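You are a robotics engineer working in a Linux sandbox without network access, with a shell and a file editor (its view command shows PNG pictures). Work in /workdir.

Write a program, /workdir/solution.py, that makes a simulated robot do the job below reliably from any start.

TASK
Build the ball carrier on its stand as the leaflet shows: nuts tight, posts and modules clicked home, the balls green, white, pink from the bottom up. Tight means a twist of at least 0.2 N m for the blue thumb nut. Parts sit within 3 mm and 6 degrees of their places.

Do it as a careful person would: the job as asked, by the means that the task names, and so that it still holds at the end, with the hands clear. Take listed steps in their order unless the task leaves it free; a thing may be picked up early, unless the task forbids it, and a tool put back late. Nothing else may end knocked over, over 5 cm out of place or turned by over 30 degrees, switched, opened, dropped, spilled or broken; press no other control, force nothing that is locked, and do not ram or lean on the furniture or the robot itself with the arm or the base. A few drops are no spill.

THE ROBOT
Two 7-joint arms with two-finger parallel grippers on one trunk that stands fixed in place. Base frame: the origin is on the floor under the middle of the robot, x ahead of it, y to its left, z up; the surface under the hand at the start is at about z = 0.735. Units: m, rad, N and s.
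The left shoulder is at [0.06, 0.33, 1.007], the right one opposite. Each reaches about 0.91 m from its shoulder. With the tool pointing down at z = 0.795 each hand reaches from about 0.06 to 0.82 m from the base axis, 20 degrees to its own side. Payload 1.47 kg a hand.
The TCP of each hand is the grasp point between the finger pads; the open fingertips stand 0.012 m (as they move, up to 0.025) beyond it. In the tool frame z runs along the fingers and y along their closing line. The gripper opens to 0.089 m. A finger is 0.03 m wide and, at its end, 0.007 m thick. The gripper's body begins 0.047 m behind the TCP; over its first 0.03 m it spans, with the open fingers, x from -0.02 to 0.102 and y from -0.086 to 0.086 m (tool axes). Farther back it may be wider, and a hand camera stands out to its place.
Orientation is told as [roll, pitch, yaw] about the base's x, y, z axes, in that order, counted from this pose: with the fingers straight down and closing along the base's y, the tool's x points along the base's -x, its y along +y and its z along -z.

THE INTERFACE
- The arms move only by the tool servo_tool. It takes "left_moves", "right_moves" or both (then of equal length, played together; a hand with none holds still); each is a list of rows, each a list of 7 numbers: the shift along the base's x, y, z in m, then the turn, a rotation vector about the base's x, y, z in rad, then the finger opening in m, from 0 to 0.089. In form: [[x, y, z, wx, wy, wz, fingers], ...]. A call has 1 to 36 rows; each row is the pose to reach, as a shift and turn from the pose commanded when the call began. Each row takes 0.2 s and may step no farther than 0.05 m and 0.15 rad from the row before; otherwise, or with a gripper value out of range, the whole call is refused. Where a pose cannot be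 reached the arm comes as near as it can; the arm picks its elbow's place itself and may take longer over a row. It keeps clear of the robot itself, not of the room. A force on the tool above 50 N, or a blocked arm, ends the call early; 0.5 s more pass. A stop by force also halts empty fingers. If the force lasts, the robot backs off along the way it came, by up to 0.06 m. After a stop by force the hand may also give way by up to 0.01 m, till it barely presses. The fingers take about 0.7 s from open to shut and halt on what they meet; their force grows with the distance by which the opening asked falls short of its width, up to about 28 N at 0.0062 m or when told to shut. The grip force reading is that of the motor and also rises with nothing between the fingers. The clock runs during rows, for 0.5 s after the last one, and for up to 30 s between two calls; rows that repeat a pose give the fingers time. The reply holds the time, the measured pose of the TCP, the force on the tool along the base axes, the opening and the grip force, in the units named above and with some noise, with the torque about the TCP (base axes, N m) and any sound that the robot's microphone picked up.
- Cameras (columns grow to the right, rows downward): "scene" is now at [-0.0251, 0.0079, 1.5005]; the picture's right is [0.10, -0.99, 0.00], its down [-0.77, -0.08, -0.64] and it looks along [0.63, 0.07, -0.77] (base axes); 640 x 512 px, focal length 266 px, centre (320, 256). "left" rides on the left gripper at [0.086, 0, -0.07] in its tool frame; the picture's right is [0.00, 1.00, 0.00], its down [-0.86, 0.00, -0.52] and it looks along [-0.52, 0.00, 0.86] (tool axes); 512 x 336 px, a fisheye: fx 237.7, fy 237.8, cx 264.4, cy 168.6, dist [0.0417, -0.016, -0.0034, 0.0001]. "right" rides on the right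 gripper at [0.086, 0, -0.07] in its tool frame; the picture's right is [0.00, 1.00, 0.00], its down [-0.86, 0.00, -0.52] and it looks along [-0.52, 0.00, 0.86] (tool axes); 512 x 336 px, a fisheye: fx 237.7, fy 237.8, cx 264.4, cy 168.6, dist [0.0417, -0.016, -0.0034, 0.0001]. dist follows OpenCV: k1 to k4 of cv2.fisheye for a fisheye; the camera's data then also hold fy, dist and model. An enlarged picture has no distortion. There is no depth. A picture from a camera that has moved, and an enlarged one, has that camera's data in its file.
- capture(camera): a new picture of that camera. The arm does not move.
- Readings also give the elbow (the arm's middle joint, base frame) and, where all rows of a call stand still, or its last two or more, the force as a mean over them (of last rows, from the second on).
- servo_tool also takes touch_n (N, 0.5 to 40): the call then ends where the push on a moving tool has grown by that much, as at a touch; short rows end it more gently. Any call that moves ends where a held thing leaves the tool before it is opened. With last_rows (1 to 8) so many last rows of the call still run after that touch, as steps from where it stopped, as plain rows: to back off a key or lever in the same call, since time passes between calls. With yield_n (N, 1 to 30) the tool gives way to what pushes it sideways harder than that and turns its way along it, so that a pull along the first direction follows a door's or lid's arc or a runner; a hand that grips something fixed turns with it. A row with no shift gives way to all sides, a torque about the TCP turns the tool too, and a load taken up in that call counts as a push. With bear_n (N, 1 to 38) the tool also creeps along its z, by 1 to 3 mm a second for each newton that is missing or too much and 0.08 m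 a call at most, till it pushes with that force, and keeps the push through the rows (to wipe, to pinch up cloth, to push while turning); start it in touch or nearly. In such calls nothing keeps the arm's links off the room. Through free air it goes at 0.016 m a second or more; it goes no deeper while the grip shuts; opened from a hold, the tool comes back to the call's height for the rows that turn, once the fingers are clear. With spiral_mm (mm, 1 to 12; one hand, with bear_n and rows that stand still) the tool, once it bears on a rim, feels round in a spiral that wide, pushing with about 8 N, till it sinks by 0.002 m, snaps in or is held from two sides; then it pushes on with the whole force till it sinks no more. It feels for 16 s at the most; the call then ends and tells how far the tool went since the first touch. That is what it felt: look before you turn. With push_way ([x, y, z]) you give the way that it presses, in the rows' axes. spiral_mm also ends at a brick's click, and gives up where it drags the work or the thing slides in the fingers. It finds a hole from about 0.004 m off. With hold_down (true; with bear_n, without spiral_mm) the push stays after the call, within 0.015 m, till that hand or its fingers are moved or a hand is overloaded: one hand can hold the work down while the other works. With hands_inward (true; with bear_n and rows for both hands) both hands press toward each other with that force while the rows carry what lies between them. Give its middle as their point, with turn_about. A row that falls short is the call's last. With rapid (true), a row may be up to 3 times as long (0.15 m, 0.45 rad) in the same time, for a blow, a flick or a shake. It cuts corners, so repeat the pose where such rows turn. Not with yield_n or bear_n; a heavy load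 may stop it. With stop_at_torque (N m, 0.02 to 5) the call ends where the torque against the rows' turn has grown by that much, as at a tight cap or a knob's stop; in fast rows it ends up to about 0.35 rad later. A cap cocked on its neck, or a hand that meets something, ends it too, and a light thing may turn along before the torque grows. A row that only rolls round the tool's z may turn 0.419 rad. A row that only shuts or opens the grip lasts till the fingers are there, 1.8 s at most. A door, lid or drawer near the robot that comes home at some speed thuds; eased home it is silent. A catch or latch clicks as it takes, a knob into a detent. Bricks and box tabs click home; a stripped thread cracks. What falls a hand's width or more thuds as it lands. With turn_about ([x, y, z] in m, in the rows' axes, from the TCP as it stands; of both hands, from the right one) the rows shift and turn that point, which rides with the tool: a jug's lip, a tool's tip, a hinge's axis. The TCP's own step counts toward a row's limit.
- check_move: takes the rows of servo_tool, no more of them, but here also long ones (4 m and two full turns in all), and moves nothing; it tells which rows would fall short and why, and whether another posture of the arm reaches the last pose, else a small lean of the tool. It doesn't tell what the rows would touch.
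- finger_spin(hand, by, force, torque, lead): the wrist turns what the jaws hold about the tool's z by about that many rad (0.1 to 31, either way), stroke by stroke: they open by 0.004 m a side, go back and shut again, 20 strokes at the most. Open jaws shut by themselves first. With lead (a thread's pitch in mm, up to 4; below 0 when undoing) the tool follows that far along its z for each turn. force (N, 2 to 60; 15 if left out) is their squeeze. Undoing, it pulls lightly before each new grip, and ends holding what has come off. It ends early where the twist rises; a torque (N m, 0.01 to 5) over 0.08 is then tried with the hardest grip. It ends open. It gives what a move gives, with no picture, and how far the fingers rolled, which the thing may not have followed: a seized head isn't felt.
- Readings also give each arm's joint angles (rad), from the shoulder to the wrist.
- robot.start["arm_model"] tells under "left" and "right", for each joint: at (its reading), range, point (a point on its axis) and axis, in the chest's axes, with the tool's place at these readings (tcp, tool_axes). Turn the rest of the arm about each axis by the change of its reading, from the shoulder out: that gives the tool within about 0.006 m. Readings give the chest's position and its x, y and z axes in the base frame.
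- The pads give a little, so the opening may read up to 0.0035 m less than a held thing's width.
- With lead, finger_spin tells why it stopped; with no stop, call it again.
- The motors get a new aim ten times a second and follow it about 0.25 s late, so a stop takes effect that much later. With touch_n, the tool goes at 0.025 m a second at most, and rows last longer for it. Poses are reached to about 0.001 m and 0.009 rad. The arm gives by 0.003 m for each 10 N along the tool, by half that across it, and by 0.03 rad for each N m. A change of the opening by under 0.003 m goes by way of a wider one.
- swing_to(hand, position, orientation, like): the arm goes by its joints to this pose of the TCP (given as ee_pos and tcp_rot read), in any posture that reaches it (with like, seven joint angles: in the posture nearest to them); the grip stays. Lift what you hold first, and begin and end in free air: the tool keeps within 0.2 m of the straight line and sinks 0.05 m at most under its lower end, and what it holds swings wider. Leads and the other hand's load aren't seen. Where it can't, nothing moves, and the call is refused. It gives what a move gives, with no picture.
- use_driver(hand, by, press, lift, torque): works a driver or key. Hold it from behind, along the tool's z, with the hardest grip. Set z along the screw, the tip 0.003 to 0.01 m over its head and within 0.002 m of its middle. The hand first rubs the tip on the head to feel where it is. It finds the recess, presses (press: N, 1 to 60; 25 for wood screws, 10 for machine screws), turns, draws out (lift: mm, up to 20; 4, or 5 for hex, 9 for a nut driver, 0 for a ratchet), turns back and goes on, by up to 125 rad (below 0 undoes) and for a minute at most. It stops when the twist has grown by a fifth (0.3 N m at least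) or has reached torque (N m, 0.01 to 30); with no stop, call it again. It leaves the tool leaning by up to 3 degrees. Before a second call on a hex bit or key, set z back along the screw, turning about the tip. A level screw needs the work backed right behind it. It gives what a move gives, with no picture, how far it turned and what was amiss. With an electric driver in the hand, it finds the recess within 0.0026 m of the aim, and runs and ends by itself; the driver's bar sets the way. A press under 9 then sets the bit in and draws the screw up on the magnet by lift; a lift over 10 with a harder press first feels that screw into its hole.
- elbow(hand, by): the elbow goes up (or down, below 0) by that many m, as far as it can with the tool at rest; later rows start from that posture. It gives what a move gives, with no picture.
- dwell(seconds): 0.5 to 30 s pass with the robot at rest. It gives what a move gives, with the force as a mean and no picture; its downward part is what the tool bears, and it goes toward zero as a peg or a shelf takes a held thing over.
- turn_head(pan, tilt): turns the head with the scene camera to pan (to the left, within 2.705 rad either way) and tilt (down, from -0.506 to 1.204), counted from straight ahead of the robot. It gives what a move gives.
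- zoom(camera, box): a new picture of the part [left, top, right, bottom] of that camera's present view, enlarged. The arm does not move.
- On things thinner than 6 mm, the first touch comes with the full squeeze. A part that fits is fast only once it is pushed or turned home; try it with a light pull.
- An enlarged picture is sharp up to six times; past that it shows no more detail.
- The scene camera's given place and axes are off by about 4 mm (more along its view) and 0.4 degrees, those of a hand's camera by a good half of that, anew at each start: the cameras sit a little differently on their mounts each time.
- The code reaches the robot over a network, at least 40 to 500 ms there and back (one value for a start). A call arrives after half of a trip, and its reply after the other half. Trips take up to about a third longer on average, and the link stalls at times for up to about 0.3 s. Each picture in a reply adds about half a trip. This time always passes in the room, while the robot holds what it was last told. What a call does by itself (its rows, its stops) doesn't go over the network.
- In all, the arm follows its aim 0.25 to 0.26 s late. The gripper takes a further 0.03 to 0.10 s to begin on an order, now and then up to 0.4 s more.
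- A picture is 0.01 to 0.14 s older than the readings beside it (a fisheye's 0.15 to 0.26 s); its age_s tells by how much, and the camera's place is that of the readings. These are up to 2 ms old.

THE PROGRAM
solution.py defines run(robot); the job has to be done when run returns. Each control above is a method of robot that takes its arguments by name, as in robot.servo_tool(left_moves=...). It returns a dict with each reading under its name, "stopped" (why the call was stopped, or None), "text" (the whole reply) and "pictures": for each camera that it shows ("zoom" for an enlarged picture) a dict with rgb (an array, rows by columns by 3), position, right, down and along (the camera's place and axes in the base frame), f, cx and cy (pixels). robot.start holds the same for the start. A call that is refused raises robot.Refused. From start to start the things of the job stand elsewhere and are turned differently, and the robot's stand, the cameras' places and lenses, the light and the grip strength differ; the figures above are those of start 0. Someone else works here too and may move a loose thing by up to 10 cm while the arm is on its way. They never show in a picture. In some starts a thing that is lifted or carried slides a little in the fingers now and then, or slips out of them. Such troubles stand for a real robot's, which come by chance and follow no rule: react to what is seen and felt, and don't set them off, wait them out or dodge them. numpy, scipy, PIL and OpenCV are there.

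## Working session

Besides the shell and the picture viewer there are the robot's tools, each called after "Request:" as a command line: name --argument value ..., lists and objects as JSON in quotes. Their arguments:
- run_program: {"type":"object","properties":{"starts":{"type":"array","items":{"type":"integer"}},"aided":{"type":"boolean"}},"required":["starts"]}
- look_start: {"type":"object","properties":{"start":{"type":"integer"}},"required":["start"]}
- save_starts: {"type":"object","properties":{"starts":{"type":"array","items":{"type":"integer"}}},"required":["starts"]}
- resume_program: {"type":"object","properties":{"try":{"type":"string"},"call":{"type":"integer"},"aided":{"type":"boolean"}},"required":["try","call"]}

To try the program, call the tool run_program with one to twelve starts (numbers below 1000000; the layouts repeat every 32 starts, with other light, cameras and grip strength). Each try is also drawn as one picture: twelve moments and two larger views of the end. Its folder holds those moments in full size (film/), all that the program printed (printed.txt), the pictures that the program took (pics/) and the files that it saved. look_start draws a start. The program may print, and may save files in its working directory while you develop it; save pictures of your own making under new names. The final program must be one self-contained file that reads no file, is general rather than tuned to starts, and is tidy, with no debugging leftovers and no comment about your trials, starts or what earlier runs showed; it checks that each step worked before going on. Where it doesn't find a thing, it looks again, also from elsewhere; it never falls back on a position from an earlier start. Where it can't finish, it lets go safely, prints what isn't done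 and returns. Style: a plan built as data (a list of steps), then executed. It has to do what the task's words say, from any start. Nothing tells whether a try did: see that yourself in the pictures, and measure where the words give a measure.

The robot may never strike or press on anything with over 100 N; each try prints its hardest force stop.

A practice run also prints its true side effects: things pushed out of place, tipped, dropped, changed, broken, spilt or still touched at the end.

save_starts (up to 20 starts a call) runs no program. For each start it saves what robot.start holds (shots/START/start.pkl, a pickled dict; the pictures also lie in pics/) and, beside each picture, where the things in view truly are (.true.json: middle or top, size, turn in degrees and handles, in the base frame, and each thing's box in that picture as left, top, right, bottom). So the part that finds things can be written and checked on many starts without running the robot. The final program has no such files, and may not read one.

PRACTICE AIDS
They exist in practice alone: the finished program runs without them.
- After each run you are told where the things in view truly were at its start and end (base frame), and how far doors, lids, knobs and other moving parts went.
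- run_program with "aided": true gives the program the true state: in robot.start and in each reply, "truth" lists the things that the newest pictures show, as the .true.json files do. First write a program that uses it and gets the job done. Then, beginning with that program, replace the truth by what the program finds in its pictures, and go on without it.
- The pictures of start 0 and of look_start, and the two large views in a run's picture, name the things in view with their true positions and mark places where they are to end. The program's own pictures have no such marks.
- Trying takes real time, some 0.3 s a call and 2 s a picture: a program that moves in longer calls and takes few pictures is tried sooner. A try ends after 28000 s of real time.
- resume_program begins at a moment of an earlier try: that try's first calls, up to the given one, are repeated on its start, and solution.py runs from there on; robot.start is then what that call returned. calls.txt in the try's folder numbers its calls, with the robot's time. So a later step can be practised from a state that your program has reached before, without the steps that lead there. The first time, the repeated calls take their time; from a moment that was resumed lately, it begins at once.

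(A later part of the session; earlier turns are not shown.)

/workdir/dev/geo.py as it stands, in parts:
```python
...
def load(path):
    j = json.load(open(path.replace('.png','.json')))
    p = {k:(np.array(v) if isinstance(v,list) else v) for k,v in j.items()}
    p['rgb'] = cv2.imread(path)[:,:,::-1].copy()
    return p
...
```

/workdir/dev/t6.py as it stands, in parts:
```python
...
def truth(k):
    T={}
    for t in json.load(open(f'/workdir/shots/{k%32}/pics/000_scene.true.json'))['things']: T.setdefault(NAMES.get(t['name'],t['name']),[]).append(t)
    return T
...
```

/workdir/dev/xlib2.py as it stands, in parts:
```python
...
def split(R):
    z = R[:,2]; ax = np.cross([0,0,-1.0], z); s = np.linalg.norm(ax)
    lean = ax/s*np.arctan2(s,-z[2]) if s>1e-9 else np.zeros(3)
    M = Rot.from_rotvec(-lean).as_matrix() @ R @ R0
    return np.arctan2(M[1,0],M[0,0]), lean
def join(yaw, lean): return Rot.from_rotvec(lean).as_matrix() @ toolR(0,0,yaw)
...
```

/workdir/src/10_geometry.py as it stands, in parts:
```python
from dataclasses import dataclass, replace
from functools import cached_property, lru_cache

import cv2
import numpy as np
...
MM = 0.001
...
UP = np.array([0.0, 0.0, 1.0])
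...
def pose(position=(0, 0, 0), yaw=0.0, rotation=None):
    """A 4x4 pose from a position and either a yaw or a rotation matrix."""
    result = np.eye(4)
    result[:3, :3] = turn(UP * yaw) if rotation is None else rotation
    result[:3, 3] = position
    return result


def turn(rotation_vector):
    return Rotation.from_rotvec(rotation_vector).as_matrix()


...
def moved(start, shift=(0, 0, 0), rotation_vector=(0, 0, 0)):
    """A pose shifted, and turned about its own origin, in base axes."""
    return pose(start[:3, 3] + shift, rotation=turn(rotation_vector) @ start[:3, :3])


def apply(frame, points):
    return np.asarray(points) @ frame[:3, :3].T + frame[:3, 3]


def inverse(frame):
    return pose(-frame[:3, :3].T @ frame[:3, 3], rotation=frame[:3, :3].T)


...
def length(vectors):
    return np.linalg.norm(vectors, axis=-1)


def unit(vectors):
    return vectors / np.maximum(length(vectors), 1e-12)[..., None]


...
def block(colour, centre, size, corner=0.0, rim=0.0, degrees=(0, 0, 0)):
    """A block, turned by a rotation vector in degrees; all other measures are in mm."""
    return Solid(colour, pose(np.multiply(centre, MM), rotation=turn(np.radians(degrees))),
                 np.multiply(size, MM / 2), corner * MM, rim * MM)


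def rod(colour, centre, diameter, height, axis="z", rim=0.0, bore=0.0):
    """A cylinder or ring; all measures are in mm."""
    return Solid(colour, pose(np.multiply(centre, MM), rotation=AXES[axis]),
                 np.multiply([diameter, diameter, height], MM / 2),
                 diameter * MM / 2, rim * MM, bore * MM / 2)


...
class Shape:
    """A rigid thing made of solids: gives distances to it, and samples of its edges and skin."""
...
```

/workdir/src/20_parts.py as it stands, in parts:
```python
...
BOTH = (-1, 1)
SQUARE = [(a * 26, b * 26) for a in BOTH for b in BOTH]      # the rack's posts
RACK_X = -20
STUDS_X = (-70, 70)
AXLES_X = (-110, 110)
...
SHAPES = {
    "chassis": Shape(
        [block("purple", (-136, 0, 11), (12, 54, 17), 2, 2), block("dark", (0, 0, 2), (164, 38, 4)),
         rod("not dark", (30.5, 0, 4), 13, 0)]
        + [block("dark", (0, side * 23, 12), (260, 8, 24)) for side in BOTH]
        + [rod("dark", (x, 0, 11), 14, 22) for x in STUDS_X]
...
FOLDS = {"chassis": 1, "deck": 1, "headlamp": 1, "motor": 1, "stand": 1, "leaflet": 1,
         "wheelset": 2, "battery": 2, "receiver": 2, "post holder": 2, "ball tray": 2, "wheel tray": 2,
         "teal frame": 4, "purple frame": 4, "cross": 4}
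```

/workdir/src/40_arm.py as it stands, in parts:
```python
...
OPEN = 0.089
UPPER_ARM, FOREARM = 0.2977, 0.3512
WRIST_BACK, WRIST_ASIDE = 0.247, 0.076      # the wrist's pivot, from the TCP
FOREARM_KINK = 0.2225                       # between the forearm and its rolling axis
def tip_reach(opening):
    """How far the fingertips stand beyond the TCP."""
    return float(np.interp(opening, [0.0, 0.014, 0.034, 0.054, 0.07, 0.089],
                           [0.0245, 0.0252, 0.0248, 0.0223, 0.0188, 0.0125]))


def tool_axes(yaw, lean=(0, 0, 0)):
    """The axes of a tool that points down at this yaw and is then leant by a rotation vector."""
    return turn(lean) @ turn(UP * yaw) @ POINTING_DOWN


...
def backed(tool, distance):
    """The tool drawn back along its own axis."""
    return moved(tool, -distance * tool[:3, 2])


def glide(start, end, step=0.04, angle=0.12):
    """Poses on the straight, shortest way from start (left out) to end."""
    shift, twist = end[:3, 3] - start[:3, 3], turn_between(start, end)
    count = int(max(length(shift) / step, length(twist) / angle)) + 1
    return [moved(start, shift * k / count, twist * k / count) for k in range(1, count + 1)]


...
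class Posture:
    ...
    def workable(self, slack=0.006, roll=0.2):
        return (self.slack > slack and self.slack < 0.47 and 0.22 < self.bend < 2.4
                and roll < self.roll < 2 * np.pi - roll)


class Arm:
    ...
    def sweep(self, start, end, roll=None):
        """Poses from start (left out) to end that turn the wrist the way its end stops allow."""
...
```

```bash
cd /workdir && cat >> src/20_parts.py <<'E'


@dataclass(frozen=True)
class Grip:
    """Where the jaws take a part; measures are in mm in its frame, angles in degrees."""
    middle: tuple           # of the contact
    width: float
    depth: float            # of the fingertips beyond the middle
    floor: float            # no corner of a finger goes lower
    yaws: tuple             # of the tool; at 0 the jaws close along y
    rolls: tuple = (0,)     # about an axis round which the part is the same


ALONG_Y, ALONG_X, ANY_WAY = (0, 180), (90, 270), tuple(range(0, 360, 15))
GRIPS = {
    "chassis": [Grip((x, 0, 14), 54, depth, 3, ALONG_Y) for depth in (10, 3) for x in (-5, -25, 15)],
    "wheelset": [Grip((0, 0, 27.5), 14, 6, 14, ALONG_X, (0, -15, 15, -30, 30, -45, 45))],
    "deck": [Grip((-1, 0, 6.5), 70, 5, 1.3, ALONG_Y), Grip((-22, 0, 6.5), 70, 5, 1.3, ALONG_Y)],
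    "nut": [Grip((0, 0, 8.5), 25.6, 6, 2.5, ANY_WAY)],
    "headlamp": [Grip((0, 0, 18), 29.1, 12, 4, ALONG_Y)],
    "motor": [Grip((0, 3, 21), 24, 17, 3, ALONG_X)],
    "battery": [Grip((0, 0, 14), 52, 10, 3, ALONG_Y), Grip((0, 0, 14), 34, 10, 3, ALONG_X)],
    "receiver": [Grip((0, 0, 13), 48, 9, 3, ALONG_Y), Grip((0, 0, 13), 34, 9, 3, ALONG_X)],
    "post": [Grip((0, 0, 130), 11.8, 20, 0, ANY_WAY)],
    "cross": [Grip((0, 0, 16), 17.7, 8, 7.5, ANY_WAY)],
    **{f"{colour} frame": [Grip((0, 0, 6.5), 64.4, 5, 1.3, ALONG_Y + ALONG_X)] for colour in ("teal", "purple")},
    **{f"{colour} ball": [Grip((0, 0, 26), 52, 8, 12, ANY_WAY)] for colour in ("green", "white", "pink")},
}
E
python - <<'E'
p='/workdir/src/40_arm.py'; s=open(p).read()
s=s.replace('''def tool_axes(yaw''','''@lru_cache(maxsize=None)
def hand_shape(opening_mm):
    """The gripper with its camera and the wrist, in the tool's frame."""
    jaw, tip = opening_mm / 2, tip_reach(opening_mm * MM) / MM
    knuckle = 54 + 0.72 * jaw
    solids = [block("", (0, 0, -62.5), (40, 104, 29), 4), block("", (-9, 0, -116), (92, 104, 78), 8),
              block("", (92, 0, -81), (28, 28, 28)), block("", (65, 0, -108), (70, 26, 46)),
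              rod("", (0, 0, -222), 88, 134)]
    for side in BOTH:
        solids += [block("", (0, side * (jaw + thick / 2), tip - (near + far) / 2), (30, thick, far - near))
                   for thick, near, far in ((7.5, 0, 4), (10.5, 4, 8), (13, 8, 42))]
        solids.append(block("", (0, side * (jaw + knuckle) / 2, (tip - 128) / 2), (18, knuckle - jaw, tip + 52)))
    return Shape(solids)


def tool_axes(yaw''')
open(p,'w').write(s)
E
cat > src/50_world.py <<'E'
# ------------------------------------------------------- world and planning

class Trouble(Exception):
    """A move went wrong; it can be tried again after a fresh look round."""


@dataclass(eq=False)
class Thing:
    name: str
    frame: np.ndarray
    state: str = "loose"        # or "fixed", "held", "built"

    @property
    def shape(self):
        return SHAPES[self.name]

    @property
    def middle(self):
        return apply(self.frame, self.shape.middle)

    @property
    def skin(self):
        return apply(self.frame, self.shape.skin)


class World:
    """What is known to stand on the bench."""

    def __init__(self):
        self.things = []

    def named(self, name, state=None):
        return [thing for thing in self.things if thing.name == name and state in (None, thing.state)]

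    def one(self, name):
        return self.named(name)[0]

    def standing(self, *left_out):
        return [thing for thing in self.things if thing.state != "held" and thing not in left_out]

    def others(self, *left_out):
        return [(thing.shape, thing.frame) for thing in self.standing(*left_out)]

    def cloud(self, *left_out):
        return np.vstack([thing.skin for thing in self.standing(*left_out)])


@dataclass
class Grasp:
    tool: np.ndarray        # in the part's frame
    width: float
    kind: tuple             # grasps of one kind differ only by a symmetry of the part
    lean: float             # of the part in the hand, degrees
    cost: float


@lru_cache(maxsize=None)
def grasps_of(name):
    """All the ways to take a part, cheapest first."""
    result = []
    for rank, grip in enumerate(GRIPS[name]):
        for yaw, roll, lean in product(grip.yaws, grip.rolls, (0, -10, 10, -20, 20, -30, 30, -42, 42)):
            axes = tool_axes(np.radians(yaw)) @ turn(np.radians([roll, 0, 0])) @ turn(np.radians([0, lean, 0]))
            slope, steep = abs(axes[2, 0]), -axes[2, 2]
            too_low = grip.floor - (grip.middle[2] - grip.depth * steep - FINGER_HALF * slope)
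            aside = np.clip(too_low / max(slope, 1e-6), 0, 9) * (slope > 1e-6)
            depth = grip.depth - max(0, too_low - aside * slope) / steep
            shift = axes @ [aside * np.sign(axes[2, 0]), 0, depth - tip_reach(grip.width * MM) / MM]
            kind = (rank, yaw % (360 // FOLDS[name]) if name in FOLDS else 0, lean)
            result.append(Grasp(pose((grip.middle + shift) * MM, rotation=axes), grip.width * MM,
                                () if name.endswith("ball") else kind, lean,
                                0.4 * rank + (lean / 16) ** 2 + (roll / 22) ** 2))
    return sorted(result, key=lambda grasp: grasp.cost)


def clearance(arm, tool, opening, cloud, load=None, enough=0.02):
    """How far the hand, the forearm and a load (its shape and pose in the hand) keep from a cloud."""
    cloud = cloud[length(cloud[:, :2] - tool[:2, 3]) < 0.36]
    gap = hand_shape(round(opening / MM)).gap(tool, cloud, enough)
    if load:
        gap = load[0].gap(tool @ load[1], cloud, gap) if gap > 0 else gap
    posture = arm.posture(tool)
    tall = cloud[cloud[:, 2] > posture.wrist[2] - 0.09] - posture.wrist
    forearm = unit(posture.elbow - posture.wrist)
    beside = tall - np.clip(tall @ forearm, 0, FOREARM)[:, None] * forearm
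    return min(gap, length(beside).min(initial=1) - FOREARM_RADIUS)


def strain(arm, tools):
    """A cost for how near the arm comes to its limits at these poses; infinite beyond them."""
    postures = [arm.posture(tool) for tool in tools]
    if not all(posture.workable() for posture in postures):
        return np.inf
    return max(max(0, 1 - posture.slack / 0.035) ** 2 * 3 + max(0, abs(posture.roll - np.pi) - 2.3) * 2
               + max(0, 0.45 - posture.bend) * 5 for posture in postures)


def crowding(gap):
    return (max(0, 6 * MM - gap) / (2.5 * MM)) ** 2


def pick_cost(arm, thing, grasp, cloud):
    """The cost of taking a thing in that way, and the opening with which to come down on it."""
    tool = thing.frame @ grasp.tool
    lifted = moved(tool, UP * LIFT)
    cost = strain(arm, [tool, backed(tool, LOOK_BACK), lifted])
    if cost == np.inf or hand_shape(round(grasp.width / MM) + 5).gap(tool, thing.skin, MM) < 0:
        return np.inf, None
    best = np.inf, None
    for spare in (14 * MM, 8 * MM):
        opening = grasp.width + spare
        if clearance(arm, tool, opening, cloud, enough=2 * MM) > 1.2 * MM:
            gap = min(clearance(arm, at, opening, cloud, enough=6 * MM)
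                      for at in (backed(tool, 5 * MM), backed(tool, 0.03), backed(tool, LOOK_BACK), lifted))
            if gap > 1.5 * MM:
                best = min(best, (cost + crowding(min(gap, spare / 2)), opening))
            if gap >= 6 * MM:
                break
    return best


def place_cost(arm, grasp, berth, cloud):
    """The cost of bringing a part, held in that way, down to a berth."""
    tool = berth.frame @ grasp.tool
    hover = moved(tool, UP * berth.hover)
    if berth.spun and grasp.lean:
        return np.inf
    cost = strain(arm, [tool, hover, backed(tool, LOOK_BACK)])
    opening = grasp.width + LET_GO
    if cost == np.inf or clearance(arm, tool, opening, cloud, enough=MM) < 0.5 * MM:
        return np.inf
    poses = [moved(tool, UP * 5 * MM), hover, backed(tool, 0.025), backed(tool, LOOK_BACK)]
    poses += [moved(poses[0], rotation_vector=UP * yaw) for yaw in np.arange(1, 8 * berth.spun) * np.pi / 4]
    gap = min(clearance(arm, at, opening, cloud, enough=6 * MM) for at in poses)
    return cost + crowding(gap) if gap > MM else np.inf


@dataclass
class Berth:
    """Where a part is let go, and from how far above it comes down."""
    frame: np.ndarray
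    hover: float = 0.03
    spun: bool = False


@dataclass
class Move:
    arm: Arm
    thing: Thing
    pick: Grasp
    opening: float
    place: Grasp
    cost: float


def best_move(arms, thing, berth, cloud, bound=np.inf):
    """The cheapest way for one hand to take a thing and, if a berth is given, bring it there."""
    best = None
    grasps = grasps_of(thing.name)
    for arm in arms:
        places = {}
        for pick in grasps:
            if pick.cost >= bound:
                break
            cost, opening = pick_cost(arm, thing, pick, cloud) if places.get(pick.kind, [0])[0] < bound else (np.inf, None)
            if cost + pick.cost >= bound:
                continue
            if pick.kind not in places:
                alike = [grasp for grasp in grasps if grasp.kind == pick.kind]
                places[pick.kind] = best_place(arm, alike, berth, cloud) if berth else (0, None)
            total = pick.cost + cost + places[pick.kind][0]
            if total < bound:
                best, bound = Move(arm, thing, pick, opening, places[pick.kind][1], total), total
    return best


def best_place(arm, grasps, berth, cloud):
    best = np.inf, None
    for grasp in grasps:
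        if grasp.cost < best[0]:
            best = min(best, (grasp.cost + place_cost(arm, grasp, berth, cloud), grasp), key=lambda one: one[0])
    return best


def raised(arm, tool, height):
    """The tool lifted to at least that height, and drawn in as far as the arm's reach asks for."""
    tool = moved(tool, UP * max(0, height - tool[2, 3]))
    inward = unit((arm.shoulder - tool[:3, 3]) * [1, 1, 0])
    for _ in range(30):
        if arm.posture(tool).slack > 0.005:
            break
        tool = moved(tool, 0.01 * inward)
    return tool


def route(arm, start, goal, roll, opening, cloud, load=None):
    """Poses that lead up from start, across and down to goal as low as is safe, or None."""
    ends = [clearance(arm, end, opening, cloud, load, MARGIN) for end in (start, goal)]
    best, least = None, 0.6 * MARGIN
    for height in np.arange(min(start[2, 3], goal[2, 3]), 1.3, 0.035):
        first, last = raised(arm, start, height), raised(arm, goal, height)
        legs = [glide(start, first, 0.02), arm.sweep(first, last, roll), glide(last, goal, 0.02)]
        spare = np.inf
        for leg, allowance in ((1, 0), (0, MARGIN - ends[0]), (2, MARGIN - ends[1])):
            for tool in legs[leg]:
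                if spare < least or not arm.posture(tool).workable(0, -1):
                    spare = -np.inf
                    break
                spare = min(spare, clearance(arm, tool, opening, cloud, load, MARGIN) + allowance)
        if spare > least:
            best, least = legs[0] + [first] + legs[1] + [last] + legs[2], spare
        if least > 0.9 * MARGIN:
            break
    return best
E
python - <<'E'
p='/workdir/src/10_geometry.py'; s=open(p).read()
s=s.replace('from functools import cached_property, lru_cache\n','from functools import cached_property, lru_cache\nfrom itertools import product\n')
open(p,'w').write(s)
p='/workdir/src/50_world.py'; s=open(p).read()
s=s.replace('''class Trouble(Exception)''','''LOOK_BACK = 0.07        # how far before a grasp the hand stops to look
LIFT = 0.03             # how far a part goes straight up before it travels
LET_GO = 0.007          # how much the jaws open to leave a part
MARGIN = 0.018          # what a travelling hand keeps from everything


class Trouble(Exception)''')
open(p,'w').write(s)
p='/workdir/src/40_arm.py'; s=open(p).read()
s=s.replace('''UPPER_ARM, FOREARM = 0.2977, 0.3512
''','''FINGER_HALF = 15                            # half a finger's width, mm
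UPPER_ARM, FOREARM, FOREARM_RADIUS = 0.2977, 0.3512, 0.06
''')
open(p,'w').write(s)
E
cat > src/60_plan.py <<'E'
# -------------------------------------------------------------------- plan

@dataclass(frozen=True)
class Step:
    """One part of the leaflet; measures are in mm."""
    part: str
    base: str           # the thing that it is aimed at
    place: tuple        # in the base's frame
    joint: str          # "rest", "click", "thread" or "fall"
    entry: float        # how far above its place it first meets the carrier
    release: float = 0  # how far above its place it is let go


PLAN = [
    Step("chassis", "stand", (0, 0, 22), "rest", 9),
    *[Step("wheelset", "chassis", (x, 0, -10.5), "rest", 10) for x in AXLES_X],
    Step("deck", "chassis", (0, 0, 24), "rest", 22),
    *[Step("nut", "chassis", (x, 0, 34), "thread", 12) for x in STUDS_X],
    Step("headlamp", "deck", (-116, 0, 10), "click", 6),
    Step("motor", "deck", (110, 0, 10), "click", 6),
    Step("battery", "deck", (38, 0, 10), "click", 6),
    Step("receiver", "deck", (38, 0, 34), "click", 6),
    *[Step("post", "deck", (RACK_X + x, y, 10), "click", 9) for x, y in SQUARE],
    Step("teal frame", "deck", (RACK_X, 0, 80), "fall", 105, 45),
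    Step("purple frame", "deck", (RACK_X, 0, 162), "rest", 23),
    Step("green ball", "deck", (RACK_X, 0, 10), "fall", 160, 149),
    Step("white ball", "deck", (RACK_X, 0, 62), "fall", 108, 97),
    Step("pink ball", "deck", (RACK_X, 0, 114), "fall", 56, 45),
    Step("cross", "deck", (RACK_X, 0, 172), "rest", 13),
]
E
cat > dev/t8.py <<'E'
# offline planner check on true layouts
exec(open('/workdir/dev/t6.py').read().split("if __name__")[0])
STANDS={0:(611,105),1:(610,207),2:(574,109),3:(528,63),4:(619,160),5:(516,14),6:(672,55),7:(516,58),9:(567,119),11:(627,53),13:(571,152),14:(529,174),15:(677,118),17:(585,108),18:(523,108),8:(522,210)}
class FakeArm(Arm):
    def __init__(s,side): s.side=side; s.sign=1 if side=='left' else -1; s.shoulder=np.array([0.06,s.sign*0.33,1.007])
def layout(k):
    w=World(); c=np.array([*STANDS[k],735])*MM
    for n,d,yaw in (('stand',(0,0),-90),('post holder',(58,-300),90),('ball tray',(-10,-300),90),('wheel tray',(33,274),90),('gear',(-77,505),0),('leaflet',(148,10),0),('leaflet',(148,800),0)):
        w.things.append(Thing(n,pose(c+np.array([*d,0])*MM,np.radians(yaw)),'fixed'))
    for x in (-69,-23,23,69): w.things.append(Thing('post',w.one('post holder').frame@pose([x*MM,0,0.015])))
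    for n,ts in truth(k).items():
        for t in ts:
            if n not in SHAPES: continue
            yaw=np.radians(t['yaw']); p=np.array(t['centre'])-turn(UP*yaw)@SHAPES[n].middle; p[2]=max(0.735,p[2]) if n=='wheelset' or 'ball' in n else 0.735
            w.things.append(Thing(n,pose(p,yaw)))
    return w
if __name__=='__main__':
  arms=[FakeArm('left'),FakeArm('right')]
  for k in map(int,sys.argv[1].split(',')):
    w=layout(k); out=[]; T0=time.time()
    for st in PLAN:
        t0=time.time()
        target=w.one(st.base).frame@pose(np.array(st.place)*MM)
        berth=Berth(moved(target,UP*st.release*MM),(st.entry-st.release+14)*MM,st.joint=='thread')
        best=None
        for th in w.named(st.part,'loose'):
            best=best_move(arms,th,berth,w.cloud(th),best.cost if best else np.inf) or best
        if best is None:
            th=w.named(st.part,'loose')[0]; m=best_move(arms,th,None,w.cloud(th))
            pl=[best_place(a,grasps_of(th.name),berth,w.cloud(th))[0] for a in arms]
            out.append('%s:NONE(pick %s place %.1f)'%(st.part[:6],m and '%.1f'%m.cost,min(pl)))
        else:
            th=best.thing; a=best.arm
            s=moved(th.frame@best.pick.tool,UP*LIFT); g=moved(berth.frame@best.place.tool,UP*berth.hover)
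            r=route(a,s,g,None,best.pick.width,w.cloud(th),(th.shape,inverse(best.pick.tool)))
            out.append('%s:%s%d/%.1f%s'%(st.part[:6],a.side[0],best.pick.lean,best.cost,'' if r else ' NOROUTE'))
        th.frame=target; th.state='built'
        if time.time()-t0>6: out[-1]+='[%.0fs]'%(time.time()-t0)
    print(k,' '.join(out),'%.0fs'%(time.time()-T0),flush=True)
E
(python dev/t8.py 0,1,2,3,4,5,6,7 > /tmp/a.txt 2>&1 &  python dev/t8.py 8,9,11,13,14,15,17,18 > /tmp/b.txt 2>&1; wait); cat /tmp/a.txt /tmp/b.txt
```

```text
0 chassi:l0/0.0 wheels:NONE(pick 0.0 place inf) wheels:l0/0.6 deck:NONE(pick None place 0.0) nut:l0/0.0 nut:NONE(pick None place 0.0)[35s] headla:l0/0.0 motor:NONE(pick 0.0 place inf) batter:l0/0.0 receiv:l0/0.0 post:r10/0.9[7s] post:l20/3.1[6s] post:r-10/0.8 post:r10/1.2 teal f:l0/0.2 purple:l0/2.9 green :r10/2.0 white :r-10/2.0[14s] pink b:r0/1.6 cross:l0/0.0 97s
1 chassi:l0/0.2 wheels:NONE(pick 3.4 place inf) wheels:NONE(pick None place 0.6) deck:l0/0.0 nut:l0/0.0 nut:l0/0.1 headla:l30/8.3 motor:NONE(pick 0.0 place inf) batter:l0/0.0 receiv:l0/0.0 post:l10/0.8[9s] post:l10/1.1[6s] post:r20/3.1 post:l20/3.1 teal f:l0/0.3 purple:l0/0.3 green :r0/7.2 white :l10/1.8[8s] pink b:l30/3.6 cross:l0/0.0 62s
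2 chassi:l0/0.0 wheels:NONE(pick 0.0 place inf) wheels:l0/0.6 deck:l0/0.0 nut:l0/0.0[9s] nut:NONE(pick 1.6 place 0.0)[17s] headla:NONE(pick 0.0 place 0.0) motor:NONE(pick 0.0 place inf) batter:l0/0.0 receiv:NONE(pick None place 0.0) post:r10/0.8[13s] post:l10/1.1[10s] post:r0/0.2 post:r10/0.8 teal f:l0/0.6 purple:l0/0.5 green :l0/0.0 white :l0/0.0 pink b:l0/0.0 cross:l0/0.0 83s
3 chassi:r0/1.6 wheels:NONE(pick 0.0 place inf) wheels:NONE(pick None place 0.6)[8s] deck:l0/0.0 nut:r0/0.0 nut:r0/0.0 headla:l0/0.0 motor:NONE(pick 0.4 place inf) batter:NONE(pick None place 0.0) receiv:l0/0.0 post:r0/0.0 post:r0/0.7[10s] post:r0/0.0 post:r0/0.0 teal f:NONE(pick None place 0.0)[8s] purple:r0/0.0 green :r0/0.1 white :l0/0.0 pink b:r0/0.3 cross:l0/0.4 60s
4 chassi:l0/0.0 wheels:NONE(pick 0.4 place inf) wheels:l0/0.6 deck:NONE(pick None place 0.0) nut:l0/0.0 nut:l0/0.5 headla:l0/0.0 motor:NONE(pick 0.5 place inf) batter:l0/0.0 receiv:NONE(pick None place 0.0) post:l10/1.6[7s] post:l20/3.1 post:r10/1.3 post:r20/3.5 teal f:l0/0.1 purple:l0/0.2 green :l-10/0.4 white :r30/12.3 pink b:NONE(pick None place 0.0) cross:l0/0.0 48s
5 chassi:l0/0.0 wheels:NONE(pick 0.0 place inf)[6s] wheels:l0/1.8 deck:l0/0.0 nut:l0/0.0 nut:l0/0.0[8s] headla:r0/0.0 motor:NONE(pick 0.2 place inf) batter:l0/0.0 receiv:r0/0.3 post:r0/0.0 post:r0/0.0 post:r0/0.0 post:r0/0.0 teal f:r0/0.0 purple:r0/0.0 green :r0/0.0 white :r0/0.1 pink b:NONE(pick None place 0.0)[41s] cross:l0/0.0 75s
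6 chassi:l0/0.0 wheels:NONE(pick 0.5 place inf) wheels:l10/1.9 deck:l-10/2.3 nut:l0/0.1 nut:l0/1.8 headla:NONE(pick None place 0.0) motor:NONE(pick 0.0 place inf) batter:r-10/0.8 receiv:l0/0.6 post:r10/1.9[10s] post:r20/3.8 post:r10/0.8 post:r20/3.1 teal f:l0/1.1 purple:l10/0.8 green :r20/3.4 white :r0/1.8 pink b:r10/2.3 cross:l10/0.8 63s
7 chassi:r0/0.0 wheels:NONE(pick 0.0 place inf) wheels:l0/0.6 deck:l0/0.0 nut:r0/0.0 nut:r0/0.0 headla:NONE(pick None place 0.0) motor:NONE(pick 0.0 place inf) batter:NONE(pick None place 0.0) receiv:l0/0.0 post:r0/0.0 post:r0/0.1 post:r0/0.0 post:r0/0.0 teal f:r0/0.0 purple:l0/0.7 green :r0/0.0 white :l0/0.2 pink b:r0/0.0 cross:l0/0.1 44s
8 chassi:l0/0.0 wheels:NONE(pick 0.0 place inf) wheels:NONE(pick None place 0.6) deck:l0/0.0 nut:l0/0.0 nut:l0/0.0[8s] headla:l0/0.2 motor:NONE(pick 0.0 place inf) batter:r0/0.1 receiv:l0/0.6 post:l0/0.0 post:l0/0.0 post:l10/0.8[7s] post:l10/0.8 teal f:l0/0.7 purple:NONE(pick None place 0.0) green :l0/0.0 white :l0/0.0 pink b:l-10/0.4 cross:l0/0.4 62s
9 chassi:l0/0.1 wheels:NONE(pick 0.0 place inf) wheels:l0/0.6 deck:l0/0.0 nut:l0/1.8[17s] nut:NONE(pick None place 0.0)[36s] headla:l10/1.2 motor:NONE(pick 0.0 place inf) batter:l0/0.0 receiv:l0/0.0 post:r10/0.8[12s] post:l10/0.8[11s] post:r0/0.3 post:r10/0.8 teal f:NONE(pick None place 0.0) purple:l0/0.6 green :l0/0.2 white :r0/1.6 pink b:l10/0.4 cross:l0/0.0 114s
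11 chassi:l0/0.0 wheels:NONE(pick 0.0 place inf) wheels:l0/0.7 deck:l-42/17.4 nut:l0/0.0 nut:l0/0.0 headla:l0/0.0 motor:NONE(pick 0.0 place inf) batter:NONE(pick None place 0.0) receiv:r0/0.7 post:r10/0.8[13s] post:r10/2.4[11s] post:r0/0.6[7s] post:r10/0.8 teal f:l0/0.0 purple:l0/0.3 green :r0/1.6 white :r0/1.6 pink b:r0/1.6 cross:l0/0.2 63s
13 chassi:l0/0.0 wheels:NONE(pick 0.4 place inf) wheels:l0/0.6 deck:l0/0.0 nut:l0/0.0 nut:r0/0.0 headla:NONE(pick 0.4 place 0.0) motor:NONE(pick 0.0 place inf) batter:l0/0.0 receiv:NONE(pick None place 0.0) post:l10/0.8[8s] post:l10/1.1 post:r-10/0.8 post:r10/1.1 teal f:l0/0.5 purple:NONE(pick None place 0.0) green :r-10/2.1[7s] white :r0/1.7 pink b:l0/0.0 cross:l0/0.2 62s
14 chassi:l0/0.2 wheels:NONE(pick 0.0 place inf) wheels:l0/0.6 deck:l0/0.0 nut:l0/0.0 nut:NONE(pick None place 0.0)[19s] headla:l0/0.0 motor:NONE(pick None place inf) batter:l0/0.7 receiv:r0/0.0 post:l0/0.0[7s] post:l10/0.8[7s] post:r-10/0.8[8s] post:l10/0.8 teal f:l0/0.6 purple:NONE(pick None place 0.0) green :r0/1.6 white :l0/0.0 pink b:l0/0.0 cross:l0/0.3 72s
15 chassi:l0/0.0 wheels:NONE(pick 0.5 place inf) wheels:l0/1.3 deck:l0/0.0 nut:l0/0.0 nut:NONE(pick 1.6 place 0.0) headla:l0/0.9 motor:NONE(pick 0.0 place inf) batter:NONE(pick None place 0.0) receiv:r-20/3.7 post:r20/3.8[11s] post:l30/9.1[6s] post:r20/3.1 post:r20/5.1[7s] teal f:l0/0.1 purple:l-10/0.8 green :r0/7.0 white :r0/7.0 pink b:r30/10.5 cross:l-10/0.8 68s
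17 chassi:l0/0.0 wheels:NONE(pick 0.1 place inf) wheels:NONE(pick None place 0.6) deck:l0/0.6 nut:l0/0.0 nut:r0/0.0 headla:l10/0.9 motor:NONE(pick 0.0 place inf) batter:l0/0.0 receiv:l0/0.0 post:r10/0.8[11s] post:l10/1.9[11s] post:r0/0.6[9s] post:r10/0.8 teal f:l0/0.4 purple:l0/0.6 green :r0/1.6 white :l10/1.8[10s] pink b:l0/0.0 cross:l0/0.1 79s
18 chassi:l0/0.1 wheels:NONE(pick 0.0 place inf) wheels:l0/0.6 deck:r-10/3.1 nut:l0/0.0 nut:r0/0.0 headla:l0/0.0 motor:NONE(pick None place inf) batter:l0/0.0 receiv:l0/0.0 post:r0/0.2 post:r10/0.8[12s] post:r0/0.0 post:r0/0.2 teal f:r0/0.2 purple:l0/0.6 green :l10/0.4 white :r0/0.4 pink b:r-10/0.8 cross:l0/0.1 53s
```

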